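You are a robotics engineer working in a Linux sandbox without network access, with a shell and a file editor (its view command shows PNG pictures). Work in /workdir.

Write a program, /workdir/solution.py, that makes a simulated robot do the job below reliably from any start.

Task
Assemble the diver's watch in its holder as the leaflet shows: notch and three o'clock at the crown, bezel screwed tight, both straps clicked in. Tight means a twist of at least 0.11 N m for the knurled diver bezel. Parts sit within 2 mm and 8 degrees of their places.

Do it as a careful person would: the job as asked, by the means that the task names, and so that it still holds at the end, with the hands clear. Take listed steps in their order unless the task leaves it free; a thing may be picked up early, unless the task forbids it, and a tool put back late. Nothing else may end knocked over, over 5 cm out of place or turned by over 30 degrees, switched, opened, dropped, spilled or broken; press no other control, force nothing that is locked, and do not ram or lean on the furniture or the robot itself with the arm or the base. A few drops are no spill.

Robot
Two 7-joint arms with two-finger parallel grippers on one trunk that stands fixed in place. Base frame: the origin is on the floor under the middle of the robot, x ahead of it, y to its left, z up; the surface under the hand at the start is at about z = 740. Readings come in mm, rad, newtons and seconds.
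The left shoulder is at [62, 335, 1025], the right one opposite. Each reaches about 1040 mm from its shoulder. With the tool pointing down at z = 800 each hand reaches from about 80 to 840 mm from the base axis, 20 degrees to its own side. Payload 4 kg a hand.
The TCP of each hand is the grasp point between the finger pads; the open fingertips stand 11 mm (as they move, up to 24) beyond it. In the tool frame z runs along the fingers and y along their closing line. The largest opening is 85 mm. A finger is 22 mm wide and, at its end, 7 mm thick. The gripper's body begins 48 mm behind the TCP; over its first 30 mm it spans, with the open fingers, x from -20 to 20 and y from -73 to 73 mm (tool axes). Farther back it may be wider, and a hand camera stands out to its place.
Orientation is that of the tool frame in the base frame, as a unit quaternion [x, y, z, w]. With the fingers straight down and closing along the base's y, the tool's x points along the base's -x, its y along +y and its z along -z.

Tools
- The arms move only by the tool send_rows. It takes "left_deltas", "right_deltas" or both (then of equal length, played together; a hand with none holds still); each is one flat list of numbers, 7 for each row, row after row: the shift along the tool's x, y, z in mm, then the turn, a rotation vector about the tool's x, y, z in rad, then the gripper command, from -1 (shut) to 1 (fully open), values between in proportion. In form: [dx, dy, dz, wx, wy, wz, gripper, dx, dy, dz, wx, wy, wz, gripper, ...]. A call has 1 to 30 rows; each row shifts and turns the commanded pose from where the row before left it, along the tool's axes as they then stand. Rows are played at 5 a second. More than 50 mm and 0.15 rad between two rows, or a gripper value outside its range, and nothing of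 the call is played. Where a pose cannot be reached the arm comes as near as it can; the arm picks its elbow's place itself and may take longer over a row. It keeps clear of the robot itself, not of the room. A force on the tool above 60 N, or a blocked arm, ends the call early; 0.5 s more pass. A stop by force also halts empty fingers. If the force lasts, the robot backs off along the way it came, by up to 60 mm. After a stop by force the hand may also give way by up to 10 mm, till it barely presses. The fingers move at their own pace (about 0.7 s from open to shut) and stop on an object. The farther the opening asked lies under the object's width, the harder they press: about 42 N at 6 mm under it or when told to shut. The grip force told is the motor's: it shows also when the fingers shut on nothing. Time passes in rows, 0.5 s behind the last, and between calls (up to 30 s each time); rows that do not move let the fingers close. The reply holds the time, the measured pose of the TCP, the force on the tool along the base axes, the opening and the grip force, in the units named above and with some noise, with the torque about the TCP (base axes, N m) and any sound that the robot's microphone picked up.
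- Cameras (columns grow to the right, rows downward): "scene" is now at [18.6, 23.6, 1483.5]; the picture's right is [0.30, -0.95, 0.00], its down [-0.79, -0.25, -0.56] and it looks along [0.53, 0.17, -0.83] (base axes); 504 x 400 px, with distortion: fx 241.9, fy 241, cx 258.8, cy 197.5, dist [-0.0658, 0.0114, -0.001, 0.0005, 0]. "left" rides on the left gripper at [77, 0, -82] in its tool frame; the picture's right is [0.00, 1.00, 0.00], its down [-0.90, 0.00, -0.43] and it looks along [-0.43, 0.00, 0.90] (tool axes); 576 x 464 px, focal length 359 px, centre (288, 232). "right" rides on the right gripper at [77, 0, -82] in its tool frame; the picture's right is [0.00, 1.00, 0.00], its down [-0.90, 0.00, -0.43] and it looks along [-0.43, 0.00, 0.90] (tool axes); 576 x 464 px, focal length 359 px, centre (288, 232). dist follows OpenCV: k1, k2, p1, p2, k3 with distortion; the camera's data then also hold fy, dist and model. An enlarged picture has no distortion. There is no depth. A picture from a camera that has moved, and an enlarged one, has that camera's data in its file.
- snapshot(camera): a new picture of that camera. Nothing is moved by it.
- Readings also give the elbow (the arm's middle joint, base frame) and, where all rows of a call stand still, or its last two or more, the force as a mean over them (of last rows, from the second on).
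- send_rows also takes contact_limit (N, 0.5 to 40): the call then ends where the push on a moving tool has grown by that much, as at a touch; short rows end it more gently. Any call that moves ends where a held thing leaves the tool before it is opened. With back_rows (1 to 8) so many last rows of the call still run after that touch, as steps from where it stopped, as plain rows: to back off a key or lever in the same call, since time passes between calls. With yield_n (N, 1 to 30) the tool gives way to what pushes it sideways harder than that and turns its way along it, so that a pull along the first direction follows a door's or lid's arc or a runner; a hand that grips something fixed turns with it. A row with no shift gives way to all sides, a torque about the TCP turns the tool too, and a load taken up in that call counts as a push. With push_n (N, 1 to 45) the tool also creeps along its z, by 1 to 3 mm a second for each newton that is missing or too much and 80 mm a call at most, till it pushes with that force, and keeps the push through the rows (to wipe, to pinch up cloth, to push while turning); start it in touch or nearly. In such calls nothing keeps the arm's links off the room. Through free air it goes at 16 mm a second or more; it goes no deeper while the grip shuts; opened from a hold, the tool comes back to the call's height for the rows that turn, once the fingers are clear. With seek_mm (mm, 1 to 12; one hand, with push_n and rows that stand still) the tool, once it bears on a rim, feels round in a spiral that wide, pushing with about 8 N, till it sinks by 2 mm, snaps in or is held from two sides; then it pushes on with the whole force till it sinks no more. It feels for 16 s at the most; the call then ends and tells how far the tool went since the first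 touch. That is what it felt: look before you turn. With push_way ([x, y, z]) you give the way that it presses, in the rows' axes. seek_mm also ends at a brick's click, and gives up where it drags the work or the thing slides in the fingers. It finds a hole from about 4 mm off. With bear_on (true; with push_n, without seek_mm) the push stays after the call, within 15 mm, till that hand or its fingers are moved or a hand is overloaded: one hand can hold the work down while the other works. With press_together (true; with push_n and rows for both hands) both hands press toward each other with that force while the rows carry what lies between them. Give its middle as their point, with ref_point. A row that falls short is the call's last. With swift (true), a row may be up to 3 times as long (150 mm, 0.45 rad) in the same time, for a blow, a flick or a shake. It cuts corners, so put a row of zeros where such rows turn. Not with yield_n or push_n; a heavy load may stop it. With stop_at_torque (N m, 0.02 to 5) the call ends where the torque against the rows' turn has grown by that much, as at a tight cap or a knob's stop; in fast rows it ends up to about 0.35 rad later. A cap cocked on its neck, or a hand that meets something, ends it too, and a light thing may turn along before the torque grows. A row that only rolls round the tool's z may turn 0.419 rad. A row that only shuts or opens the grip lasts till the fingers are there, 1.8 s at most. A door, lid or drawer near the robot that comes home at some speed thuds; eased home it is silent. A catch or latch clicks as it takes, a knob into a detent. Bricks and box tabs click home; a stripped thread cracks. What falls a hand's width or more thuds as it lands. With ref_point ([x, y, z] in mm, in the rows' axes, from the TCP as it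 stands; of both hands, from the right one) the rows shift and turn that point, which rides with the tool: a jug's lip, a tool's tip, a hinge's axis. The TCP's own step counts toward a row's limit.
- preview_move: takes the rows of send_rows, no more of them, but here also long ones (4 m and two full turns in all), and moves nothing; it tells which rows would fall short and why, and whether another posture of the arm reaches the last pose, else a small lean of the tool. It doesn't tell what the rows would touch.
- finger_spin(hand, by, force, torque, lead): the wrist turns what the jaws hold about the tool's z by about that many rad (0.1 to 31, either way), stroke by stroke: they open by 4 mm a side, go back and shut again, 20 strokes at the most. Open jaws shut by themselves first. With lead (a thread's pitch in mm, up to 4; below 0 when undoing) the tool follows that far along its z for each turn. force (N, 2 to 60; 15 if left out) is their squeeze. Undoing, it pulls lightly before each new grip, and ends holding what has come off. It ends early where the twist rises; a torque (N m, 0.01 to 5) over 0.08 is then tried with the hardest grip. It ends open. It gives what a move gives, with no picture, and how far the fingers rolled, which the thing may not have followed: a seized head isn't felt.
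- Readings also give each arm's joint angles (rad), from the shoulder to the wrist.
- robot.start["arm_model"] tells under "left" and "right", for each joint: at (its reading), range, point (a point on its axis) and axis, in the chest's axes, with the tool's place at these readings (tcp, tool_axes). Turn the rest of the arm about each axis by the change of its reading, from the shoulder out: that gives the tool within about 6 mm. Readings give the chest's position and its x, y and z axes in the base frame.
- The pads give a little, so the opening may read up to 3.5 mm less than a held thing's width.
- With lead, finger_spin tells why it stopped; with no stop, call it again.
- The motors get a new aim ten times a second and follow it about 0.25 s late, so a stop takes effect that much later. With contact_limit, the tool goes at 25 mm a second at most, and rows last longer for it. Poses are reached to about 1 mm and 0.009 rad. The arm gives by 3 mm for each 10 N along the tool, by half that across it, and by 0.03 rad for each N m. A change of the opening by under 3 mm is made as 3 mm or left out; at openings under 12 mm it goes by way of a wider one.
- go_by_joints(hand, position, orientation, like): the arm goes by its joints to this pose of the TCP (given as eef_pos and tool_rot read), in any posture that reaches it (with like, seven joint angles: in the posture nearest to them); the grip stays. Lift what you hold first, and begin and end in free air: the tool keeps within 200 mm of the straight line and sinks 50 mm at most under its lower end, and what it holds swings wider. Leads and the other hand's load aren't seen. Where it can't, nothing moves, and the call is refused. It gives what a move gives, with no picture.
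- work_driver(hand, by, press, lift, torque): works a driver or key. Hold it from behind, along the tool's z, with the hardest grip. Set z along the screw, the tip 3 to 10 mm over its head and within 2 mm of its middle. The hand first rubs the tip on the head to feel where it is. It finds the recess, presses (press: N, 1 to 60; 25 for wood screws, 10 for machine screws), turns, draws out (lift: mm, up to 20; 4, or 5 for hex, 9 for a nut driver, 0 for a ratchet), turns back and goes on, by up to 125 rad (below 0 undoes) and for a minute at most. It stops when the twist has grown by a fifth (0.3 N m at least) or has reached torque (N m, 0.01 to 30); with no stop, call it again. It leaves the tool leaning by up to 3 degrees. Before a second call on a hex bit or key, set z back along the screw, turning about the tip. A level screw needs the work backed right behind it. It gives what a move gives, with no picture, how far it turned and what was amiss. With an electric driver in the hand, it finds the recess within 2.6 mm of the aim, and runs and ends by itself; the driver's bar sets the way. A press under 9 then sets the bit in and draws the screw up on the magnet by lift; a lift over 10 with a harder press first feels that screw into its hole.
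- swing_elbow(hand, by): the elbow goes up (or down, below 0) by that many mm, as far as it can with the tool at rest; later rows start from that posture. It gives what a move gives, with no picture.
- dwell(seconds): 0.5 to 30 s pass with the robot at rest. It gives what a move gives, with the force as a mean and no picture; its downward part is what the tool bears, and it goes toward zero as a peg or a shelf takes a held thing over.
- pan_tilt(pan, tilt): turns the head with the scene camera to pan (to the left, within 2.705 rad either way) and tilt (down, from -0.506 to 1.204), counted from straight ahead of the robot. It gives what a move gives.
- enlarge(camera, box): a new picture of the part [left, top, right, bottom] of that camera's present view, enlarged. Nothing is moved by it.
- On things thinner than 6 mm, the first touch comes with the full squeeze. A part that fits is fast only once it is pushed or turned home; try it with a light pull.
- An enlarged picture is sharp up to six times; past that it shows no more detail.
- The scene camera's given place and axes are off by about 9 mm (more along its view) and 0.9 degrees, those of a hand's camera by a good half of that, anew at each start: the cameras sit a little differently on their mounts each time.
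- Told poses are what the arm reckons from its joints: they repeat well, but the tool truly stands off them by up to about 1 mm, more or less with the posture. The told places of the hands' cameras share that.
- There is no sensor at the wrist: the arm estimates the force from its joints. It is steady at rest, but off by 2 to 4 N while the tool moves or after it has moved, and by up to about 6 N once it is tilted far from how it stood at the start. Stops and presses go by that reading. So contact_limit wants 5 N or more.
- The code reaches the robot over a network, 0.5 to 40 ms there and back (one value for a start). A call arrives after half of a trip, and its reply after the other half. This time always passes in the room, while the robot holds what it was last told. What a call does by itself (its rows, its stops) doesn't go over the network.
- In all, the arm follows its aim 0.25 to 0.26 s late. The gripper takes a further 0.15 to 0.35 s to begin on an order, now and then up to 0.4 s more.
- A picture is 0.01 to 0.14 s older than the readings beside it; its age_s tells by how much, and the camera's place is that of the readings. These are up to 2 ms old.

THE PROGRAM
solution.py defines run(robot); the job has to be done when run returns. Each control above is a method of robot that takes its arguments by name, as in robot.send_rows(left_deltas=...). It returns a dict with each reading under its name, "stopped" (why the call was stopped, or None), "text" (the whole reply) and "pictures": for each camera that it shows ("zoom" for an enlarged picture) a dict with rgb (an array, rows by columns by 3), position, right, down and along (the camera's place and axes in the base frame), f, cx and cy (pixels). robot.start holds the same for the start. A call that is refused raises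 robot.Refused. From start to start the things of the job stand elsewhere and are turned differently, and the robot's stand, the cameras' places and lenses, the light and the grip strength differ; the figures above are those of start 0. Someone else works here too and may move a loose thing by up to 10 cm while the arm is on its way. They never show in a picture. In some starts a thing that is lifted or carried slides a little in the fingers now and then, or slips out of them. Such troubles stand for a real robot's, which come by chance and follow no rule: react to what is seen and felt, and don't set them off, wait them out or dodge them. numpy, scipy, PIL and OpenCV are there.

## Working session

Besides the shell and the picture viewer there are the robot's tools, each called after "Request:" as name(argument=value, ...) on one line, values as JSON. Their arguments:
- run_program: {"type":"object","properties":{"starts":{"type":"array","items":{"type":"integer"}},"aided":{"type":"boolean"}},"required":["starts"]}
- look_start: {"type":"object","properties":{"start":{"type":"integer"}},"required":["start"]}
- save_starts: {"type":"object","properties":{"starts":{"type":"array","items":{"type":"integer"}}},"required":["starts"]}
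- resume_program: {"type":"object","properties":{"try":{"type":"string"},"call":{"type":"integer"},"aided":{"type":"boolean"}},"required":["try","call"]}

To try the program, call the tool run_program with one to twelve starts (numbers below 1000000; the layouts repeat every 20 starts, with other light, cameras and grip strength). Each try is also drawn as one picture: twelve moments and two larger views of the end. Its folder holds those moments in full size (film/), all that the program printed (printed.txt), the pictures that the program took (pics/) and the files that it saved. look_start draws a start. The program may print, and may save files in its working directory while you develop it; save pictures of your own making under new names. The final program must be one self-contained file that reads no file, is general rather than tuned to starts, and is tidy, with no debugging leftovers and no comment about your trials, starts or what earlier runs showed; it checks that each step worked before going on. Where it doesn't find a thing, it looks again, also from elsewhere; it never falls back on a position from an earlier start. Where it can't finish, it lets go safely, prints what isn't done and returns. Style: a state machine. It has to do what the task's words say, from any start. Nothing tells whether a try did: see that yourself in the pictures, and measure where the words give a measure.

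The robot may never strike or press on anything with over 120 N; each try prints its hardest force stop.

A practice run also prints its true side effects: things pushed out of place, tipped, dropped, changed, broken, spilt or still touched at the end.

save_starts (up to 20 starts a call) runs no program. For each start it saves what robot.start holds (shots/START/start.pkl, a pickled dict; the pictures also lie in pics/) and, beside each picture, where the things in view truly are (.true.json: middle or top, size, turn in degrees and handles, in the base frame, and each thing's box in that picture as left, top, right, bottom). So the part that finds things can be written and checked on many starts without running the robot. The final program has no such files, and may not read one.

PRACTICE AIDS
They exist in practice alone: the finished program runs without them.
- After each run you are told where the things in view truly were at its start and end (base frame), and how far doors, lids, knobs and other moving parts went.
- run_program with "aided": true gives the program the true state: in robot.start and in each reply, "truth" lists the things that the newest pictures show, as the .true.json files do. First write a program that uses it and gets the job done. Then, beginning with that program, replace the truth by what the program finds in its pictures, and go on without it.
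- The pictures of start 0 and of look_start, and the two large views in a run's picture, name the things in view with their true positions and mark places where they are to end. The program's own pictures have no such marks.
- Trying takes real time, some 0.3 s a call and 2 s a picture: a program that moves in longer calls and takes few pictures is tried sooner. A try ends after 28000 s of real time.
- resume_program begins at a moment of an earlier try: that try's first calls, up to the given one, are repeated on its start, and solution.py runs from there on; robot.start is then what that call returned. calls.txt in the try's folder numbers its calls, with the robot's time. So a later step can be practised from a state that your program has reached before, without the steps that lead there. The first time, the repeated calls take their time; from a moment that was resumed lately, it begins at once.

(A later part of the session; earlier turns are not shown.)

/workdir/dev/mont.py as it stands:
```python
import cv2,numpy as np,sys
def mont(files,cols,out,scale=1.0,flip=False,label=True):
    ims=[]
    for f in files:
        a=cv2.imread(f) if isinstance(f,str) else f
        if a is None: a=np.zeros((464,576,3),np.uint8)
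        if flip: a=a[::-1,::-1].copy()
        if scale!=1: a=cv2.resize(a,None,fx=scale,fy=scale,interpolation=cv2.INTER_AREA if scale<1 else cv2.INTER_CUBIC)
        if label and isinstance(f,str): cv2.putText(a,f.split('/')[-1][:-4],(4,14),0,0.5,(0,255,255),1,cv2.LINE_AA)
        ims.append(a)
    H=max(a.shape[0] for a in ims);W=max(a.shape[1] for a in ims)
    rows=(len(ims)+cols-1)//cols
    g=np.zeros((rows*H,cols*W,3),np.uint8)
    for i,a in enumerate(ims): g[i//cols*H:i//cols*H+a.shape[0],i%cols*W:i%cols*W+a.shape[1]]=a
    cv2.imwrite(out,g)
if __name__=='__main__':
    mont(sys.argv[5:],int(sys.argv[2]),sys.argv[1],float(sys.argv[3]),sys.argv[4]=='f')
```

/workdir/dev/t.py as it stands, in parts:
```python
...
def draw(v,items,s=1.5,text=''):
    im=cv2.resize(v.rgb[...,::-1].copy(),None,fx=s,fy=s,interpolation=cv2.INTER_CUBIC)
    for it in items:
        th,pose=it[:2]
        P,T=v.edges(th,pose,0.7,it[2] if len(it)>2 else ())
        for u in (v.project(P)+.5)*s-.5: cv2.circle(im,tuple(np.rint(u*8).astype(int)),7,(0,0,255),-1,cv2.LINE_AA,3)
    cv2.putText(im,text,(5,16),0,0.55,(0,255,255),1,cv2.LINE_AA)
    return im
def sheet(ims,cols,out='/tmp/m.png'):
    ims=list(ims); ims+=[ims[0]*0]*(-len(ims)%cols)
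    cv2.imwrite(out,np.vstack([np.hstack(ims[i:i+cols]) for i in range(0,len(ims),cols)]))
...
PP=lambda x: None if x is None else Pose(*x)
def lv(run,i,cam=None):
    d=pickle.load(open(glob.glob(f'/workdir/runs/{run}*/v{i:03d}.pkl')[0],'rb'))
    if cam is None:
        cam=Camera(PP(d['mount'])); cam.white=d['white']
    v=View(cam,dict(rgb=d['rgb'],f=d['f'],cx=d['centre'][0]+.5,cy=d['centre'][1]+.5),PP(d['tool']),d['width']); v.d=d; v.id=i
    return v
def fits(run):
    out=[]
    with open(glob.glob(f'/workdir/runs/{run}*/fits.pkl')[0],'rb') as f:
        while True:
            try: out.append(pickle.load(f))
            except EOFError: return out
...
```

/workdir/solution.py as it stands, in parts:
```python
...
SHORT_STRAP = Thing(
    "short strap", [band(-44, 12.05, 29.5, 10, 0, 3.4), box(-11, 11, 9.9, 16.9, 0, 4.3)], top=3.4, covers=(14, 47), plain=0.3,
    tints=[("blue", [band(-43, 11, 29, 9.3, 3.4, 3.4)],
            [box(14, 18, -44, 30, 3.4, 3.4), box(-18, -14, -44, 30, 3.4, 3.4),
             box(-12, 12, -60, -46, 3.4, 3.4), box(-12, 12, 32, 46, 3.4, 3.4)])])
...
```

```bash
cd /workdir; for r in 012 013 014 015; do echo "=== $r"; sed -n '/^def run/,$p' runs/${r}_start0/solution.py; cut -c1-210 runs/${r}_start0/printed.txt | grep -v "casing\|dial movement" | head -42; done 2>&1 | sed 's/  */ /g' | head -220
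```

```text
=== 012
def run(robot):
 a=Arm(robot); a.g=1.8/42.5-1
 X=Rz(-90)[:,0]
 a.p=a.p-X*1.3; a.R=ori(-270)
 for i in range(4):
 o=a.go(a.p-X*1.5,hold=2); a.show('push %d'%i); 
 if o['stopped'] or abs(o['left_mean force'][1])>25: break
 a.zoom(a.p-UP*20-X*15,40,'crown_p')
 a.go(a.pose()[0]-X*.3,hold=2); a.show('relax')
 a.width(18,3); a.go(a.p+UP*30,step=8); a.zoom(H+UP*8+X*8,60,'crown_5')
 pick(a,'oring',[479.2,338.3],-281,38.5,759+0.3,-270)
 put(a,'oring',H,-270,38.5,H[2]+11.6,-281)
 pick(a,'crys',[430.8,272.1],-281,38.4,759+1.4,-270)
 put(a,'crys',H,-270,38.4,H[2]+11.6,-281)
 pick(a,'bezel',[595.9,-12.2],-189,46.5,759+2,-270)
 c=np.array([H[0],H[1],H[2]+11.5+2+ext(46.5)])
 a.go(c+UP*15,ori(-180)); a.land(c+UP*3); a.zoom(H+UP*12,60,'bezel_3')
 for i in range(4):
 o=a.go(a.p-UP*2.2,hold=2); a.show('down %d'%i); a.zoom(H+UP*12,60,'bezel_d%d'%i)
 if o['left_mean force'][2]>6: break
push 0 t 155.1 [521.4 120.95 790.6 ] err [ 0.1 -2.7 0. ] [-1.41 -1.41 2.83] F [0.82, -5.46, -0.44] M [0.0, 0.29, 0.02] w 8.3 23.2 []
push 1 t 156.2 [521.2 120.95 791.1 ] err [-0.1 -4.2 0.5] [-5.66 -2.83 -2.83] F [2.04, -7.98, -0.82] M [-0.06, 0.27, 0.0] w 8.3 23.3 []
push 2 t 157.3 [521.1 121.15 791.4 ] err [-0.2 -5.5 0.8] [-7.07 -4.24 -2.83] F [1.27, -9.47, -0.93] M [-0.1, 0.27, 0.01] w 8.3 23.6 []
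push 3 t 158.4 [520.9 121.55 791.8 ] err [-0.4 -6.6 1.2] [-8.49 -5.66 -2.83] F [1.99, -11.57, -0.86] M [-0.1, 0.31, -0.01] w 8.3 22.9 []
 steel diver case [520.0, 156.0, 770.0] -90.0 1 [764.0, 776.0]
 stemmed diver crown [520.0, 137.0, 769.0] -90.0 3 [764.0, 774.0]
relax t 159.5 [521. 121.25 791.7 ] err [ 0.1 -0.6 -0.1] [ 1.41 -1.41 -0. ] F [1.29, -4.03, -1.11] M [0.02, 0.26, -0.02] w 8.3 23.0 []
 steel diver case [520.0, 156.0, 770.0] -90.0 0 [764.0, 775.0]
 stemmed diver crown [520.0, 136.0, 768.0] -89.0 9 [763.0, 774.0]
 land 8 [ 0. 0.15 -0.08]
oring at t 174.6 [479.2 338.45 782.3 ] err [ 0. 0.15 -0.08] [ 1. -4.36 2.22] F [0.7, 0.2, 0.8] M [0.0, 0.11, -0.07] w 46.3 0.1 []
 orange dial ring [478.0, 338.0, 760.0] -101.0 0 [759.0, 761.0]
oring grip t 176.8 [479.3 338.35 782.5 ] err [0.1 0.05 0.12] [7.17 0.73 2.22] F [0.21, -0.05, 0.23] M [0.07, 0.05, -0.1] w 35.9 0.1 []
 orange dial ring [481.0, 338.0, 757.0] -99.0 21 [749.0, 765.0]
oring lifted t 178.6 [479.3 338.05 812.6 ] err [ 0.1 -0.25 0.22] [7.17 0.73 2.22] F [0.3, 0.1, -0.2] M [-0.03, 0.02, -0.07] w 35.9 0.0 []
 orange dial ring [481.0, 338.0, 757.0] -99.0 21 [749.0, 765.0]
oring over t 180.3 [521.4 154.35 818.3 ] err [ 0.07 -0.48 -0.68] [7.07 4.24 2.83] F [-0.7, 0.3, 0.3] M [-0.04, -0.1, 0.04] w 35.9 0.0 []
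 steel diver case [520.0, 156.0, 770.0] -90.0 0 [764.0, 775.0]
 stemmed diver crown [520.0, 136.0, 768.0] -89.0 9 [763.0, 774.0]
 land 4 [-0.23 -0.08 -0.08]
oring down t 186.1 [521.1 154.75 798.9 ] err [-0.23 -0.08 -0.08] [7.07 4.24 2.83] F [0.5, -0.1, 0.1] M [-0.04, 0.03, 0.09] w 35.9 0.1 []
 steel diver case [520.0, 156.0, 770.0] -90.0 0 [764.0, 775.0]
 stemmed diver crown [520.0, 136.0, 768.0] -89.0 9 [763.0, 774.0]
oring let go t 187.6 [521.1 154.85 799. ] err [-0.23 0.02 0.02] [-1.41 1.41 2.83] F [0.36, -0.03, -0.31] M [-0.14, 0.02, 0.12] w 43.9 0.0 []
 steel diver case [520.0, 156.0, 770.0] -90.0 0 [764.0, 775.0]
 stemmed diver crown [520.0, 136.0, 768.0] -89.0 9 [763.0, 774.0]
 land 1 [-0. -0.25 0.11]
crys at t 193.2 [430.8 271.85 783.6 ] err [-0. -0.25 0.11] [ 1.27 -1.54 2.22] F [0.8, 0.3, 0.5] M [-0.08, 0.29, 0.0] w 47.3 0.0 []
 thick diver crystal [430.0, 272.0, 761.0] -101.0 0 [759.0, 762.0]
crys grip t 195.1 [431. 271.65 784.6 ] err [ 0.2 -0.45 1.11] [ 1. -4.36 2.22] F [0.33, 0.39, 2.64] M [-0.04, 0.27, 0.02] w 35.9 1.2 []
 thick diver crystal [430.0, 272.0, 761.0] -101.0 1 [759.0, 763.0]
crys lifted t 196.8 [430.3 272.35 813.4 ] err [-0.5 0.25 -0.09] [ 1. -4.36 2.22] F [0.5, -0.8, -0.3] M [0.07, 0.12, 0.02] w 35.6 0.0 []
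 thick diver crystal [430.0, 272.0, 761.0] -100.0 0 [759.0, 762.0]
crys over t 198.3 [521.4 154.35 819.1 ] err [ 0.07 -0.48 0.11] [7.07 4.24 2.83] F [0.5, 0.4, -0.8] M [-0.09, 0.05, -0.14] w 35.6 0.1 []
 steel diver case [520.0, 156.0, 770.0] -90.0 0 [764.0, 775.0]
 stemmed diver crown [520.0, 136.0, 768.0] -89.0 9 [763.0, 774.0]
 land 1 [-0.13 -0.18 -0.29]
crys down t 200.8 [521.2 154.65 798.7 ] err [-0.13 -0.18 -0.29] [ 5.66 2.83 -0. ] F [0.2, 0.8, 1.1] M [-0.16, 0.01, -0.04] w 35.6 0.0 []
 steel diver case [520.0, 156.0, 770.0] -90.0 0 [764.0, 775.0]
 stemmed diver crown [520.0, 136.0, 768.0] -89.0 9 [763.0, 774.0]
crys let go t 202.3 [521.2 154.65 798.8 ] err [-0.13 -0.18 -0.19] [ 5.66 2.83 -0. ] F [0.09, 0.78, 1.13] M [-0.16, -0.01, -0.04] w 44.5 0.2 []
 steel diver case [520.0, 156.0, 770.0] -90.0 0 [764.0, 775.0]
=== 013
def run(robot):
 a=Arm(robot); a.g=-1
 X=Rz(-90)[:,0]
 a.p=a.p-X*1.3; a.R=ori(-270)
 for i in range(9):
 o=a.go(a.p-X*2.5,hold=2); a.show('push %d'%i); 
 if o['stopped'] or abs(o['left_mean force'][1])>40 or 'click' in o['text']: break
 a.zoom(a.p-UP*20-X*15,40,'crown_p')
 a.go(a.pose()[0]+X*1,hold=2); a.show('relax')
 a.width(18,3); a.go(a.p+UP*30,step=8); a.zoom(H+UP*8+X*8,60,'crown_5')
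 a.width(10); c=np.array([587.4,317.7,759+3.5+24.4+6])
 a.go(c+UP*30,ori(-270)); a.land(c)
 for i in range(7):
 o=a.go(a.p-UP*2.2,hold=3); a.show('touch'); 
 if o['left_mean force'][2]>10: break
 a.zoom(a.pose()[0]-UP*24,50,'touch')
 a.go(a.p+UP*30)
push 0 t 155.1 [521.4 120.95 790.7 ] err [ 0. -3.7 0.1] [-2.83 -2.83 2.83] F [1.43, -6.66, -0.58] M [-0.01, 0.28, 0.01] w 8.3 23.5 []
push 1 t 156.2 [521.3 121.05 791.2 ] err [-0.1 -6.1 0.6] [-8.49 -2.83 -2.83] F [1.84, -10.45, -0.72] M [-0.12, 0.29, 0.01] w 8.3 23.3 []
push 2 t 157.3 [521.3 121.45 791.2 ] err [-0.1 -8.2 0.6] [-11.32 -2.83 -5.66] F [1.35, -12.83, -0.39] M [-0.19, 0.3, 0.0] w 8.3 22.8 []
push 3 t 158.4 [521. 122.25 792.7 ] err [-0.4 -9.9 2.1] [-14.14 -5.66 -5.66] F [1.46, -14.75, -0.98] M [-0.29, 0.25, 0.02] w 8.3 22.9 []
push 4 t 159.5 [521. 122.35 792.8 ] err [ -0.4 -12.3 2.2] [-18.39 -7.07 -5.66] F [0.68, -18.03, -0.24] M [-0.31, 0.28, 0.04] w 8.3 23.0 []
push 5 t 160.6 [521.1 122.35 793.3 ] err [ -0.3 -14.8 2.7] [-24.04 -7.07 -8.49] F [0.17, -20.5, -0.58] M [-0.38, 0.28, 0.04] w 8.3 23.1 []
push 6 t 161.7 [521.1 122.45 793.4 ] err [ -0.3 -17.2 2.8] [-25.46 -8.49 -11.31] F [0.79, -22.8, -0.03] M [-0.42, 0.28, 0.05] w 8.3 23.1 []
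push 7 t 162.8 [520.9 122.75 794.2 ] err [ -0.5 -19.4 3.6] [-31.11 -11.31 -14.14] F [0.95, -26.43, 0.0] M [-0.5, 0.26, 0.03] w 8.3 22.5 []
push 8 t 163.9 [521. 122.95 794.9 ] err [ -0.4 -21.7 4.3] [-35.36 -9.9 -14.14] F [0.65, -29.08, 0.66] M [-0.57, 0.25, 0.04] w 8.3 22.5 []
 steel diver case [520.0, 156.0, 771.0] -90.0 5 [764.0, 779.0]
 stemmed diver crown [520.0, 137.0, 772.0] -91.0 6 [766.0, 777.0]
relax t 165.1 [521.2 122.05 795.1 ] err [0.2 0.1 0.2] [ 1.41 -1.41 1.41] F [0.66, -3.2, -0.75] M [-0.01, 0.19, 0.03] w 8.3 22.8 []
 steel diver case [520.0, 156.0, 770.0] -90.0 0 [764.0, 775.0]
 stemmed diver crown [520.0, 134.0, 768.0] -91.0 9 [763.0, 774.0]
 land 2 [0.1 0.05 0.3 ]
touch t 175.0 [587.5 317.65 791.3 ] err [ 0.1 -0.05 0.6 ] [ 4.24 -1.41 1.41] F [1.18, -0.72, 0.76] M [0.08, 0.21, 0.01] w 9.1 0.1 []
touch t 176.3 [587.9 317.55 789. ] err [ 0.5 -0.15 0.5 ] [ 4.24 -1.41 1.41] F [0.37, -0.26, 1.07] M [0.03, 0.12, 0.02] w 9.1 0.1 []
touch t 177.6 [587.7 317.65 787.3 ] err [ 0.3 -0.05 1. ] [ 4.24 -1.41 1.41] F [0.58, -0.28, 1.08] M [0.02, 0.15, 0.0] w 9.1 0.1 []
touch t 178.9 [588. 317.55 785.2 ] err [ 0.6 -0.15 1.1 ] [ 1.41 -1.41 1.41] F [0.42, -0.04, 2.57] M [-0.03, 0.14, 0.03] w 9.1 0.0 []
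touch t 180.2 [588.1 317.55 785.1 ] err [ 0.7 -0.15 3.2 ] [ 1.41 -1.41 1.41] F [-0.99, 0.21, 7.18] M [-0.04, 0.2, 0.04] w 9.1 0.3 []
touch t 181.5 [588.1 317.55 785.1 ] err [ 0.7 -0.15 5.4 ] [ 1.41 -1.41 1.41] F [-2.18, 0.3, 10.78] M [-0.04, 0.21, 0.02] w 9.1 0.5 []
=== 014
def run(robot):
 a=Arm(robot); a.g=-1
 X=Rz(-90)[:,0]
 a.p=a.p-X*0.3; a.R=ori(-270)
 a.width(18,3); a.go(a.p+UP*40,step=8); a.zoom(H+UP*8+X*8,60,'crown_5')
 K=H+X*25+UP*5
 a.turn(K+UP*80,-270,-180)
 R=ori(-180,-25.5); a.g=1; a.go(K-R@CAMA*130-R@CAMP,R,hold=2); a.zoom(K,24,'crown_top')
 a.turn(K+UP*120,-180,-10)
 a.go(K+[-45,0,50],ori(-5,45),hold=2); a.zoom(K,22,'crown_side')
 a.go(K+UP*120,ori(-10))
 L=np.array([833,199,873.])
 a.go([640,150,900],ori(-3,70),hold=2)
 o=a.call('snapshot',camera='left'); a.save('leaf',o['pictures']['left'])
 steel diver case [520.0, 156.0, 770.0] -90.0 0 [764.0, 775.0]
 stemmed diver crown [520.0, 136.0, 768.0] -90.0 5 [763.0, 774.0]
 steel diver case [520.0, 156.0, 770.0] -90.0 0 [764.0, 775.0]
 stemmed diver crown [520.0, 136.0, 768.0] -90.0 5 [763.0, 774.0]
 steel diver case [520.0, 156.0, 770.0] -90.0 0 [764.0, 775.0]
 stemmed diver crown [520.0, 136.0, 768.0] -90.0 5 [763.0, 774.0]
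=== 015
def run(robot):
 a=Arm(robot); a.R=ori(-270)
 pick(a,'oring',[479.2,338.3],-281,38.5,759-0.8,-270)
 put(a,'oring',H+[0,.5,0],-270,38.5,H[2]+11.8,-281)
 pick(a,'crys',[430.8,272.1],-281,38.4,759+0.3,-270)
 put(a,'crys',H+[0,.5,0],-270,38.4,H[2]+11.8,-281)
 pick(a,'bezel',[595.9,-12.2],-279,46.5,759+2.6,-270)
 c=np.array([H[0],H[1]+.5,H[2]+11.5+2.6+ext(46.5)])
 a.go(c+UP*15,ori(-270)); a.land(c+UP*3); a.zoom(H+UP*12,60,'bezel_3')
 for i in range(5):
 o=a.go(a.p-UP*2.2,hold=2); a.show('down %d'%i); a.zoom(H+UP*12,60,'bezel_d%d'%i)
 if o['left_mean force'][2]>4: break
 o=a.call('finger_spin',hand='left',by=12,force=20,torque=0.2,lead=0.75); print(o['text']); a.sync()
 a.go(a.p+UP*30); a.zoom(H+UP*12,70,'bezel_5')
 land 3 [-0.2 -0.15 -0.08]
oring at t 163.7 [479. 338.15 780.5 ] err [-0.2 -0.15 -0.08] [ 9.72 -2.36 2.22] F [1.6, -0.4, 0.3] M [-0.06, 0.28, 0.01] w 46.3 0.1 []
 orange dial ring [478.0, 338.0, 760.0] -101.0 0 [759.0, 761.0]
oring grip t 165.5 [479.1 337.95 780.7 ] err [-0.1 -0.35 0.12] [ 2.54 -3.09 2.22] F [1.79, -0.04, 0.25] M [-0.14, 0.33, 0.03] w 37.7 20.5 []
 orange dial ring [478.0, 338.0, 760.0] -101.0 0 [759.0, 761.0]
oring lifted t 167.2 [479.5 338.25 810.7 ] err [ 0.3 -0.05 0.12] [ 2.54 -3.09 2.22] F [0.9, -0.2, -0.3] M [0.02, 0.06, -0.1] w 37.7 20.2 []
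 orange dial ring [478.0, 338.0, 790.0] -101.0 0 [789.0, 791.0]
oring over t 169.1 [521.5 155.25 817.7 ] err [ 0.17 -0.08 -0.78] [ 1.41 1.41 -2.83] F [1.1, -1.1, -0.4] M [0.21, 0.19, -0.08] w 37.7 20.1 []
 steel diver case [520.0, 156.0, 770.0] -90.0 0 [764.0, 775.0]
 stemmed diver crown [520.0, 136.0, 768.0] -90.0 5 [763.0, 774.0]
 orange dial ring [520.0, 155.0, 797.0] -90.0 0 [796.0, 798.0]
 land 2 [0.27 0.02 0.02]
oring down t 172.6 [521.6 155.35 798.5 ] err [0.27 0.02 0.02] [ 4.24 1.41 -2.83] F [0.5, -0.2, 0.1] M [0.06, 0.09, 0.0] w 37.7 20.1 []
 steel diver case [520.0, 156.0, 770.0] -90.0 0 [764.0, 775.0]
 stemmed diver crown [520.0, 136.0, 768.0] -90.0 6 [763.0, 774.0]
 orange dial ring [520.0, 156.0, 778.0] -90.0 0 [777.0, 779.0]
oring let go t 174.2 [521.6 155.35 798.5 ] err [0.27 0.02 0.02] [ 4.24 1.41 -2.83] F [0.47, -0.21, 0.15] M [0.06, 0.09, 0.0] w 43.9 0.0 []
 steel diver case [520.0, 156.0, 770.0] -90.0 0 [764.0, 775.0]
 stemmed diver crown [520.0, 136.0, 768.0] -90.0 7 [763.0, 774.0]
 orange dial ring [520.0, 156.0, 773.0] -90.0 0 [772.0, 774.0]
 land 1 [-0.1 0.05 -0.29]
crys at t 179.8 [430.7 272.15 781.4 ] err [-0.1 0.05 -0.29] [ 5.63 -0.54 -2.14] F [1.2, 0.1, 2.2] M [-0.05, 0.21, -0.14] w 47.3 0.0 []
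 thick diver crystal [430.0, 272.0, 761.0] -101.0 0 [759.0, 762.0]
crys grip t 181.3 [430.7 272.15 781.6 ] err [-0.1 0.05 -0.09] [ 5.63 -0.54 -2.14] F [1.07, 0.02, 2.2] M [-0.05, 0.22, -0.14] w 38.5 20.4 []
 thick diver crystal [429.0, 272.0, 761.0] -101.0 1 [759.0, 763.0]
crys lifted t 183.1 [431.1 272.35 811.8 ] err [0.3 0.25 0.11] [ 5.63 -0.54 -2.14] F [-0.6, -0.7, -0.9] M [0.05, -0.06, -0.11] w 38.5 20.2 []
 thick diver crystal [430.0, 272.0, 791.0] -101.0 1 [789.0, 793.0]
crys over t 184.8 [520.7 154.95 818.3 ] err [-0.63 -0.38 -0.19] [ 5.65 0. -1.41] F [1.0, -0.6, 0.5] M [0.07, 0.13, -0.03] w 38.5 20.3 []
 steel diver case [520.0, 156.0, 770.0] -90.0 0 [764.0, 775.0]
 stemmed diver crown [520.0, 136.0, 768.0] -90.0 7 [763.0, 774.0]
 orange dial ring [520.0, 156.0, 773.0] -90.0 0 [772.0, 774.0]
 thick diver crystal [519.0, 155.0, 798.0] -90.0 1 [796.0, 799.0]
 land 1 [-0.03 0.02 -0.09]
crys down t 187.2 [521.3 155.35 798.4 ] err [-0.03 0.02 -0.09] [ 5.65 0. -1.41] F [0.3, 0.0, 1.0] M [-0.16, -0.02, 0.03] w 38.5 19.9 []
 steel diver case [520.0, 156.0, 770.0] -90.0 0 [764.0, 775.0]
 stemmed diver crown [520.0, 136.0, 768.0] -90.0 9 [763.0, 774.0]
 orange dial ring [520.0, 156.0, 773.0] -90.0 0 [772.0, 774.0]
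 thick diver crystal [520.0, 155.0, 778.0] -90.0 1 [776.0, 780.0]
crys let go t 188.7 [521.3 155.35 798.4 ] err [-0.03 0.02 -0.09] [ 5.65 0. -1.41] F [0.14, 0.08, -0.03] M [-0.13, 0.0, 0.03] w 44.7 0.2 []
 steel diver case [520.0, 156.0, 770.0] -90.0 0 [764.0, 775.0]
 stemmed diver crown [520.0, 136.0, 768.0] -90.0 9 [763.0, 774.0]
 orange dial ring [520.0, 156.0, 773.0] -90.0 0 [772.0, 774.0]
```

```bash
cd /workdir; ls pics | head -20; ls runs/003_start0 runs/002_start1 runs/004_start0| head -70
```

```text
a.png
b.png
c.png
sheet0.png
sheet1.png
v.png
v2.png
v3.png
v4.png
runs/002_start1:
pics

runs/003_start0:
calls.txt
film
film.png
leaf.pkl
leaf.png
leafz.pkl
leafz.png
pics
printed.txt
scene.pkl
scene.png
solution.py

runs/004_start0:
calls.txt
film
film.png
leaf.pkl
leaf.png
panel0.pkl
panel0.png
panel1.pkl
panel1.png
panel10.pkl
panel10.png
panel2.pkl
panel2.png
panel3.pkl
panel3.png
panel4.pkl
panel4.png
panel5.pkl
panel5.png
panel6.pkl
panel6.png
panel7.pkl
panel7.png
panel8.pkl
panel8.png
panel9.pkl
panel9.png
pics
printed.txt
solution.py
top_bezel.pkl
top_bezel.png
top_case.pkl
top_case.png
top_crown.pkl
top_crown.png
top_crys.pkl
top_crys.png
top_holder.pkl
top_holder.png
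top_long.pkl
top_long.png
top_mov.pkl
top_mov.png
top_oring.pkl
top_oring.png
top_ring.pkl
top_ring.png
top_short.pkl
top_short.png
topz_bezel.pkl
topz_bezel.png
```

```bash
cd /workdir; python3 dev/mont.py /tmp/m.png 3 0.9 n runs/004_start0/panel{1,2,3,4,9,10}.png; python3 dev/mont.py /tmp/n.png 3 0.9 n runs/014_start0/crown_{5,top,side}.png runs/012_start0/crown_{p,5}.png runs/013_start0/crown_p.png; ls runs/011_start0 runs/00[5-9]_start0 | tr '\n' ' '
```

```text
runs/005_start0: calls.txt film film.png pics printed.txt r1.pkl r1.png r1_bezel.pkl r1_bezel.png r1_case.pkl r1_case.png r1_crown.pkl r1_crown.png r1_holder.pkl r1_holder.png r2.pkl r2.png r2_holder.pkl r2_holder.png r2_long.pkl r2_long.png r2_longend.pkl r2_longend.png r2_short.pkl r2_short.png r2_shortend.pkl r2_shortend.png r3.pkl r3.png r3_case.pkl r3_case.png r3_mov.pkl r3_mov.png r3_ring.pkl r3_ring.png r4.pkl r4.png r4_crys.pkl r4_crys.png r4_mov.pkl r4_mov.png r4_oring.pkl r4_oring.png r5.pkl r5.png r5_bezel.pkl r5_bezel.png r5_crown.pkl r5_crown.png r6.pkl r6.png r6_holder.pkl r6_holder.png r6_shortend.pkl r6_shortend.png solution.py  runs/006_start0: calls.txt film film.png pics printed.txt solution.py  runs/007_start0: bezel_180.pkl bezel_180.png bezel_20.pkl bezel_20.png bezel_270.pkl bezel_270.png bezel_90.pkl bezel_90.png calls.txt case_180.pkl case_180.png case_20.pkl case_20.png case_270.pkl case_270.png case_90.pkl case_90.png crown_180.pkl crown_180.png crown_20.pkl crown_20.png crown_270.pkl crown_270.png crown_90.pkl crown_90.png crys_180.pkl crys_180.png crys_20.pkl crys_20.png crys_270.pkl crys_270.png crys_90.pkl crys_90.png film film.png fing_0.pkl fing_0.png fing_24.pkl fing_24.png fing_38.pkl fing_38.png fing_46.pkl fing_46.png fing_60.pkl fing_60.png fing_85.pkl fing_85.png fing_9.pkl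 fing_9.png fingz_0.pkl fingz_0.png fingz_24.pkl fingz_24.png fingz_38.pkl fingz_38.png fingz_46.pkl fingz_46.png fingz_60.pkl fingz_60.png fingz_85.pkl fingz_85.png fingz_9.pkl fingz_9.png hol_180_0.pkl hol_180_0.png hol_180_1.pkl hol_180_1.png hol_180_2.pkl hol_180_2.png hol_180_3.pkl hol_180_3.png hol_180_4.pkl hol_180_4.png hol_180_5.pkl hol_180_5.png hol_20_0.pkl hol_20_0.png hol_20_1.pkl hol_20_1.png hol_20_2.pkl hol_20_2.png hol_20_3.pkl hol_20_3.png hol_20_4.pkl hol_20_4.png hol_20_5.pkl hol_20_5.png hol_270_0.pkl hol_270_0.png hol_270_1.pkl hol_270_1.png hol_270_2.pkl hol_270_2.png hol_270_3.pkl hol_270_3.png hol_270_4.pkl hol_270_4.png hol_270_5.pkl hol_270_5.png hol_90_0.pkl hol_90_0.png hol_90_1.pkl hol_90_1.png hol_90_2.pkl hol_90_2.png hol_90_3.pkl hol_90_3.png hol_90_4.pkl hol_90_4.png hol_90_5.pkl hol_90_5.png holz_180_0.pkl holz_180_0.png holz_180_1.pkl holz_180_1.png holz_180_2.pkl holz_180_2.png holz_180_3.pkl holz_180_3.png holz_180_4.pkl holz_180_4.png holz_180_5.pkl holz_180_5.png holz_20_0.pkl holz_20_0.png holz_20_1.pkl holz_20_1.png holz_20_2.pkl holz_20_2.png holz_20_3.pkl holz_20_3.png holz_20_4.pkl holz_20_4.png holz_20_5.pkl holz_20_5.png holz_270_0.pkl holz_270_0.png holz_270_1.pkl holz_270_1.png holz_270_2.pkl holz_270_2.png holz_270_3.pkl holz_270_3.png holz_270_4.pkl holz_270_4.png holz_270_5.pkl holz_270_5.png holz_90_0.pkl holz_90_0.png holz_90_1.pkl holz_90_1.png holz_90_2.pkl holz_90_2.png holz_90_3.pkl holz_90_3.png holz_90_4.pkl holz_90_4.png holz_90_5.pkl holz_90_5.png long_180.pkl long_180.png long_20.pkl long_20.png long_270.pkl long_270.png long_90.pkl long_90.png mov_180.pkl mov_180.png mov_20.pkl mov_20.png mov_270.pkl mov_270.png mov_90.pkl mov_90.png oring_180.pkl oring_180.png oring_20.pkl oring_20.png oring_270.pkl oring_270.png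 oring_90.pkl oring_90.png pics printed.txt ring_180.pkl ring_180.png ring_20.pkl ring_20.png ring_270.pkl ring_270.png ring_90.pkl ring_90.png short_180.pkl short_180.png short_20.pkl short_20.png short_270.pkl short_270.png short_90.pkl short_90.png solution.py  runs/008_start0: calls.txt film film.png pics printed.txt solution.py  runs/009_start0: calls.txt film film.png pics printed.txt side_bezel.pkl side_bezel.png side_case.pkl side_case.png side_case12.pkl side_case12.png side_crown.pkl side_crown.png side_crys.pkl side_crys.png side_hol.pkl side_hol.png side_hol6.pkl side_hol6.png side_holfar.pkl side_holfar.png side_long.pkl side_long.png side_mov.pkl side_mov.png side_oring.pkl side_oring.png side_ring.pkl side_ring.png side_short.pkl side_short.png solution.py top_case.pkl top_case.png top_crown.pkl top_crown.png top_hol.pkl top_hol.png top_long.pkl top_long.png top_mov.pkl top_mov.png top_ring.pkl top_ring.png top_short.pkl top_short.png  runs/011_start0: calls.txt crown_0.pkl crown_0.png crown_1.pkl crown_1.png crown_2.pkl crown_2.png crown_3.pkl crown_3.png crown_p2.pkl crown_p2.png crown_p5.pkl crown_p5.png crown_p7.pkl crown_p7.png film film.png pics printed.txt solution.py 
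```

View /tmp/m.png

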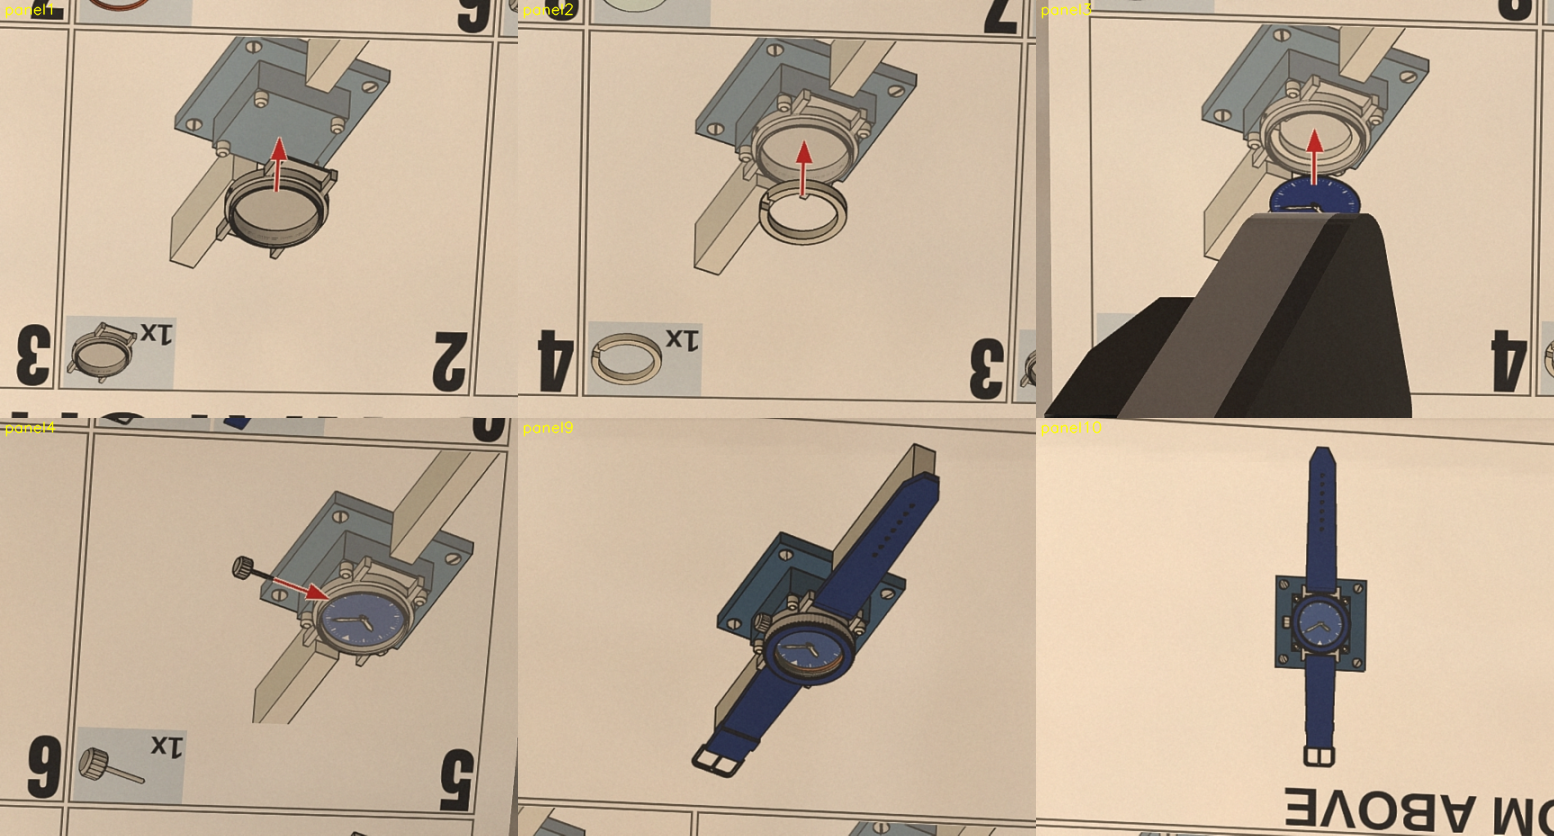

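View /tmp/n.png

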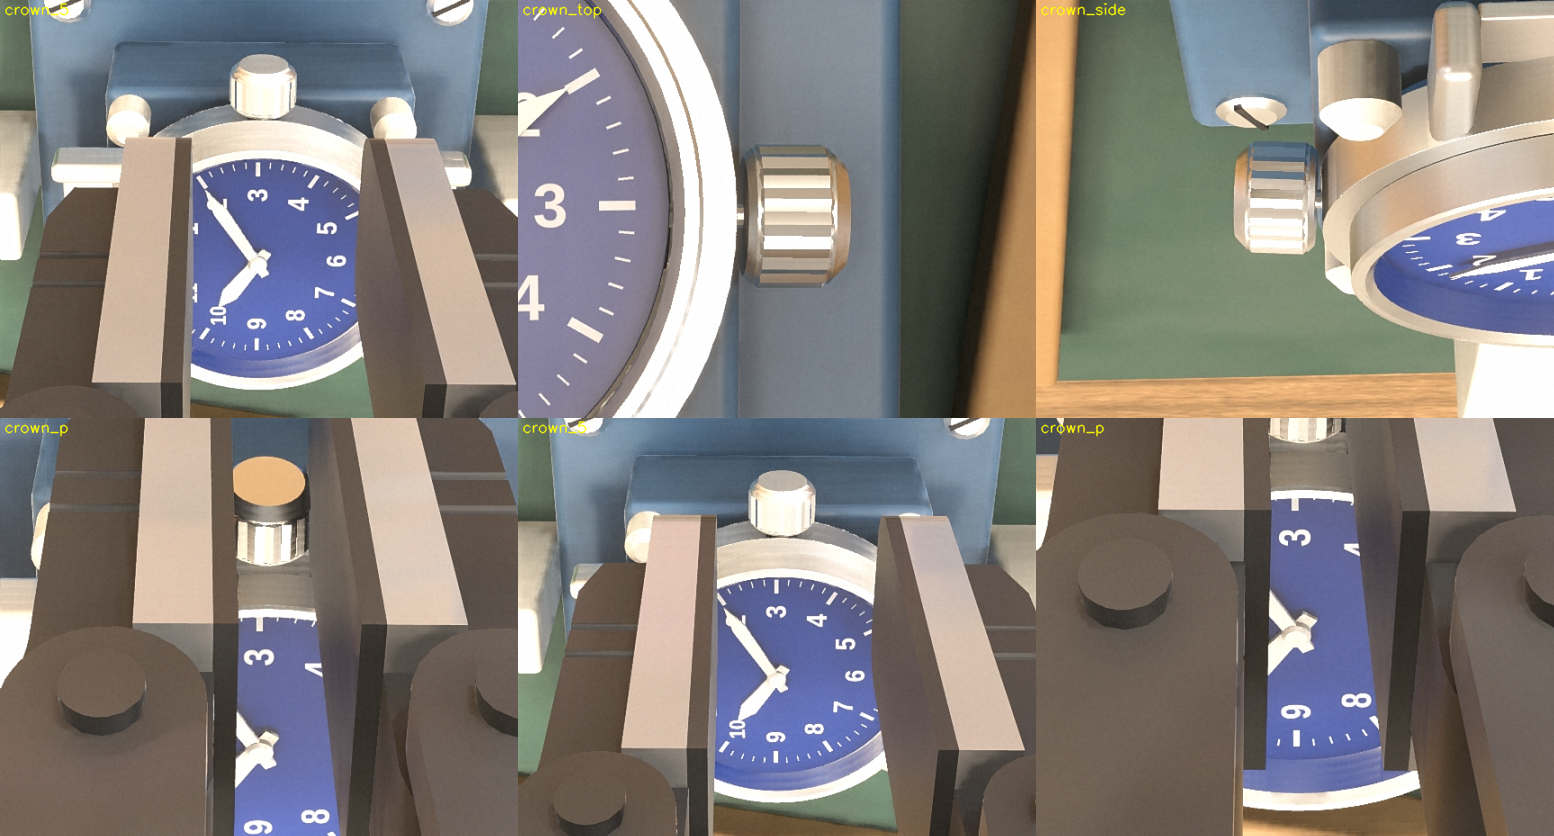

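```bash
cd /workdir; grep -h "short\b\|long\b\|'short\|'long" runs/01[7-9]_start0/solution.py runs/02[0-4]_start0/solution.py | grep -v "^def" | sort | uniq | cut -c1-200; grep -h "^short\|^long" runs/01[7-9]_start0/printed.txt runs/02[0-4]_start0/printed.txt | cut -c1-200 | sed 's/  */ /g' | head -24
cat > /tmp/s1.py <<'E'
exec(open('/workdir/dev/t.py').read())
F=fits('031'); ims=[]
for f in F:
    if f[0]=='short strap' and f[1][0]==62: pose=PP(f[2])
for i in (62,63): ims.append(draw(lv('031',i),[(SHORT_STRAP,pose)],1.2))
sheet(ims,2)
E
python3 /tmp/s1.py
```

```text
    for name,e,s in (('long',np.array([457,10,0])+Y*57.5-X*.25,-1),):
    for name,e,s in (('short',np.array([471,81,0])-Y*43.5-X*.15,1),('long',np.array([457,10,0])+Y*57.5-X*.25,-1)):
    press(a,C,U,-1,'long')
    press(a,C,U,1,'short')
short at t 384.8 [446.2 85.25 782.1 ] err [-0.13 0.19 -0.13] [-6.14 -1.52 2.92] F [0.3, -0.6, 0.9] M [0.01, -0.14, -0.06] w 32.8 0.1 []
short grip t 386.9 [446.1 85.25 782.1 ] err [-0.23 0.19 -0.13] [-6.14 -1.52 2.92] F [0.34, -0.52, 1.08] M [0.01, -0.13, -0.06] w 17.7 11.8 []
short lifted t 388.6 [446.8 85.05 812.4 ] err [ 0.47 -0.01 0.17] [-6.14 -1.52 2.92] F [0.1, -0.1, -1.2] M [-0.12, -0.07, -0.09] w 17.7 10.4 []
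long at t 431.6 [495.6 3.95 782.4 ] err [ 0.04 -0.2 0.17] [-1.99 0.16 0.93] F [0.1, 0.4, -0.1] M [-0.09, -0.06, -0.09] w 32.8 0.1 []
long grip t 433.6 [495.6 3.95 782.4 ] err [ 0.04 -0.2 0.17] [-1.99 0.16 0.93] F [0.19, 0.5, -0.08] M [-0.11, -0.04, -0.09] w 23.7 41.5 []
long lifted t 435.3 [495.6 3.95 812.2 ] err [ 0.04 -0.2 -0.03] [-1.99 0.16 0.93] F [0.3, 0.1, -0.8] M [-0.06, 0.0, -0.12] w 23.7 41.0 []
long at t 409.6 [495.3 4.15 782.2 ] err [-0.26 0. -0.03] [-0.16 -1.99 0.93] F [-0.5, -0.9, 0.3] M [0.13, -0.1, -0.07] w 33.3 0.0 []
long grip t 411.8 [495.4 4.05 782.5 ] err [-0.16 -0.1 0.27] [-0.16 -1.99 0.93] F [-0.66, -0.66, 1.48] M [0.13, -0.1, -0.06] w 23.7 41.4 []
long lifted t 413.6 [495.2 3.95 812.1 ] err [-0.36 -0.2 -0.13] [-0.16 -1.99 0.93] F [0.0, -0.4, -1.3] M [0.08, 0.07, -0.02] w 23.7 41.6 []
long at t 432.0 [495.6 4.05 781.9 ] err [ 0.04 -0.1 -0.33] [0. 0. 0.93] F [1.4, -0.9, 0.9] M [0.1, 0.14, -0.07] w 32.8 0.1 []
long grip t 433.7 [495.7 4.15 782.1 ] err [ 0.14 0. -0.13] [0. 0. 0.93] F [1.27, -0.87, 1.02] M [0.1, 0.14, -0.08] w 23.7 41.4 []
long lifted t 435.5 [494.9 4.25 812.1 ] err [-0.66 0.1 -0.13] [-0.16 -1.99 0.93] F [-0.1, 0.1, -0.7] M [-0.06, -0.06, -0.1] w 23.7 41.0 []
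long at t 445.9 [495.6 4.35 781.9 ] err [ 0.04 0.2 -0.33] [-1.84 2.15 -3.06] F [-0.3, -1.1, 0.0] M [0.17, -0.08, -0.08] w 32.8 0.1 []
long grip t 447.9 [494.7 3.85 782. ] err [-0.86 -0.3 -0.23] [-1.84 2.15 -3.06] F [-0.04, -0.99, 0.0] M [0.17, -0.03, -0.06] w 23.7 41.3 []
long lifted t 449.7 [495.6 3.85 812.2 ] err [ 0.04 -0.3 -0.03] [-1.84 2.15 -3.06] F [0.4, -0.4, -0.4] M [0.06, 0.07, -0.08] w 23.7 41.2 []
```

View /tmp/m.png

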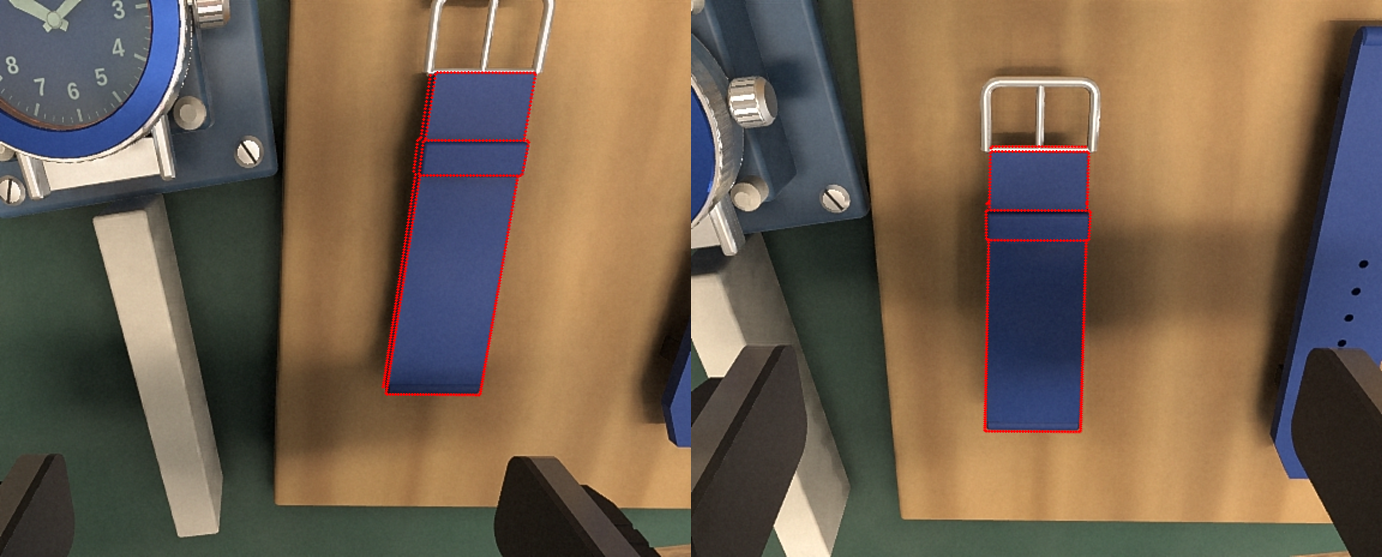

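```bash
cd /workdir; sed -n '/^def run/,$p' runs/017_start0/solution.py; cut -c1-220 runs/017_start0/printed.txt | sed 's/  */ /g' | grep -v "casing\|dial\|crown\|bezel\|crystal" | head -40; ls runs/017_start0
```

```text
def run(robot):
    a=Arm(robot); a.R=ori(-270); a.g=43.5/42.5-1; a.p=a.p-UP*4.2
    a.go(a.pose()[0]); a.width(54,3)
    c=np.array([H[0],H[1],H[2]+8.6+ext(46.5)])
    for i in range(12):
        a.go(c+UP*3,ori(-222)); a.land(c); a.width(43,3); a.show('grip %d'%i)
        o=a.path([(c-UP*.2,ori(-318))],turn=0.1,hold=2,stop_at_torque=0.2); a.show('turned')
        a.zoom(H+UP*12,60,'bezel_s%d'%i)
        if o['stopped']:
            p,R=a.pose(); psi=math.degrees(math.atan2(-R[0,1],R[1,1])); print('psi',psi)
            for k in range(1,14):
                a.go(c,ori(psi-k*1.5),hold=3); a.show('more %d'%k)
                if 'crack' in a.last['text']: break
            a.zoom(H+UP*12,60,'bezel_e')
            break
        a.width(54,2)
    a.width(54,2)
    a.go(a.p+UP*30); a.zoom(H+UP*12,70,'bezel_5')
 land 10 [-0.33 -0.38 0.07]
grip 0 t 224.5 [521. 154.45 794.3 ] err [-0.25 -0.28 0.15] [3.3 3.02 0.99] F [0.79, 0.03, 1.23] M [-0.17, 0.19, -0.06] w 46.8 20.1 []
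turned t 230.4 [520.7 154.95 794.5 ] err [-0.63 0.12 0.57] [ 1.43 -3.73 5.33] F [1.14, -1.46, 0.46] M [0.17, 0.19, -0.01] w 46.8 20.0 []
 steel diver case [519.0, 155.0, 770.0] -93.0 0 [764.0, 776.0]
 land 6 [ 0.07 -0.28 0.07]
grip 1 t 242.8 [521.4 154.55 794.2 ] err [ 0.07 -0.28 0.07] [0.72 1.87 0.99] F [0.07, -0.25, -0.06] M [-0.01, 0.0, -0.03] w 46.8 20.2 []
turned t 247.5 [521.1 154.55 794. ] err [-0.23 -0.28 0.07] [ 0.72 -1.87 1.6 ] F [0.72, 0.08, 0.09] M [0.08, 0.11, -0.06] w 46.8 20.5 []
 steel diver case [520.0, 155.0, 770.0] -93.0 0 [764.0, 776.0]
 land 8 [-0.23 -0.18 -0.03]
grip 2 t 262.3 [521.2 154.65 794.3 ] err [-0.13 -0.18 0.17] [ 0.72 1.87 -1.6 ] F [0.43, -0.99, 1.08] M [0.07, 0.01, -0.08] w 46.8 20.2 []
turned t 268.2 [521.2 154.95 794.1 ] err [-0.13 0.12 0.17] [ 1.43 -3.73 -5.44] F [0.18, 0.33, 0.73] M [-0.02, 0.02, -0.2] w 46.8 20.3 []
 steel diver case [520.0, 155.0, 770.0] -93.0 0 [764.0, 776.0]
 land 3 [-0.23 0.02 0.17]
grip 3 t 277.5 [521.1 154.95 794.4 ] err [-0.23 0.12 0.27] [-1.15 2.58 0.99] F [-0.09, 0.42, 2.7] M [-0.18, 0.02, -0.04] w 46.8 19.0 []
turned t 283.0 [521.1 155.05 794.3 ] err [-0.23 0.22 0.37] [ 5.17 -2.3 -0.99] F [-0.49, -0.54, 0.47] M [0.07, -0.1, -0.15] w 46.8 18.6 []
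 steel diver case [520.0, 155.0, 770.0] -93.0 0 [764.0, 776.0]
 land 6 [0.27 0.02 0.07]
grip 4 t 295.6 [521.5 154.75 794.2 ] err [ 0.17 -0.08 0.07] [-1.15 2.58 -5.33] F [-0.17, -0.12, 0.73] M [-0.05, -0.09, -0.01] w 46.3 20.2 []
turned t 299.9 [521.1 154.65 794. ] err [-0.23 -0.18 0.07] [ 2.58 -1.15 -2.86] F [0.22, 0.49, -0.2] M [-0.05, 0.1, -0.17] w 46.3 19.7 []
 steel diver case [520.0, 155.0, 770.0] -93.0 0 [764.0, 776.0]
 land 5 [-0.03 -0.08 0.27]
grip 5 t 311.4 [521.1 154.75 794.6 ] err [-0.23 -0.08 0.47] [ 0.43 -4.45 0.99] F [-0.26, 0.12, 0.06] M [-0.27, 0.04, -0.12] w 46.8 20.6 []
turned t 318.1 [521.2 155.05 794.3 ] err [-0.13 0.22 0.37] [ 1.87 0.72 -2.86] F [0.49, -0.86, 0.14] M [0.04, 0.09, -0.03] w 46.8 20.0 []
 steel diver case [519.0, 155.0, 770.0] -93.0 0 [764.0, 775.0]
 land 6 [ 0.27 -0.08 -0.03]
grip 6 t 330.7 [521.7 154.65 794.2 ] err [ 0.37 -0.18 0.07] [ 1.87 -0.72 -5.33] F [-0.25, -0.47, 1.13] M [-0.01, -0.06, -0.03] w 46.8 21.8 []
turned t 335.0 [521.2 154.65 794. ] err [-0.13 -0.18 0.07] [-0.43 -4.45 -2.86] F [-1.15, -1.02, 0.31] M [-0.05, -0.11, -0.1] w 46.8 22.2 []
 steel diver case [521.0, 155.0, 770.0] -93.0 0 [764.0, 776.0]
 land 10 [ 0.37 0.72 -0.03]
grip 7 t 352.0 [521.5 155.35 794.1 ] err [ 0.08 0.34 -0.02] [ 0. 0. -5.33] F [-0.06, -0.07, -0.07] M [-0.1, -0.05, -0.02] w 46.3 20.3 []
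STOP stopped in row 11 (left hand): the torque grew by the amount asked; the commanded pose is now the measured one
turned t 355.0 [521.3 155.45 794.1 ] err [0. 0. 0.] [0. 0. 0.] F [0.6, 0.1, 0.4] M [-0.07, 0.09, -0.04] w 46.3 19.6 ['stopped in row 11 (left hand): the torque grew by the amount asked; the commanded pose is now the mea
 steel diver case [520.0, 155.0, 770.0] -92.0 0 [764.0, 776.0]
psi 79.28829361374531
more 1 t 356.3 [521.8 155.35 794.1 ] err [ 0.47 0.52 -0.03] [ 2.81 -0.3 7.75] F [0.08, 1.63, 0.54] M [0.05, 0.07, 0.0] w 46.3 20.0 []
more 2 t 357.6 [521.9 155.25 794.1 ] err [ 0.57 0.42 -0.03] [4.38 0.9 6.75] F [-0.16, 2.22, 0.71] M [0.02, 0.06, 0.06] w 46.3 20.4 []
more 3 t 358.9 [522. 155.35 794.1 ] err [ 0.67 0.52 -0.03] [0. 0. 7.31] F [0.18, 2.83, 0.89] M [-0.06, 0.14, 0.13] w 46.3 20.1 []
more 4 t 360.2 [522. 155.35 794.1 ] err [ 0.67 0.52 -0.03] [ 1.61 1.19 10.68] F [1.65, 0.95, 0.27] M [-0.06, 0.23, 0.15] w 46.3 19.8 []
more 5 t 361.6 [522.1 155.35 794.1 ] err [ 0.77 0.52 -0.03] [ 4.42 0.73 12.45] F [0.75, 2.28, 0.92] M [-0.03, 0.2, 0.15] w 46.3 20.1 []
more 6 t 362.9 [522.1 155.45 794. ] err [ 0.77 0.62 -0.13] [-2.79 0.48 5.83] F [0.18, 1.96, 0.55] M [0.01, 0.12, 0.15] w 46.3 19.1 []
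bezel_5.pkl
bezel_5.png
bezel_e.pkl
bezel_e.png
bezel_s0.pkl
bezel_s0.png
bezel_s1.pkl
bezel_s1.png
bezel_s2.pkl
bezel_s2.png
bezel_s3.pkl
bezel_s3.png
bezel_s4.pkl
bezel_s4.png
bezel_s5.pkl
bezel_s5.png
bezel_s6.pkl
bezel_s6.png
bezel_s7.pkl
bezel_s7.png
calls.txt
film
film.png
pics
printed.txt
solution.py
```

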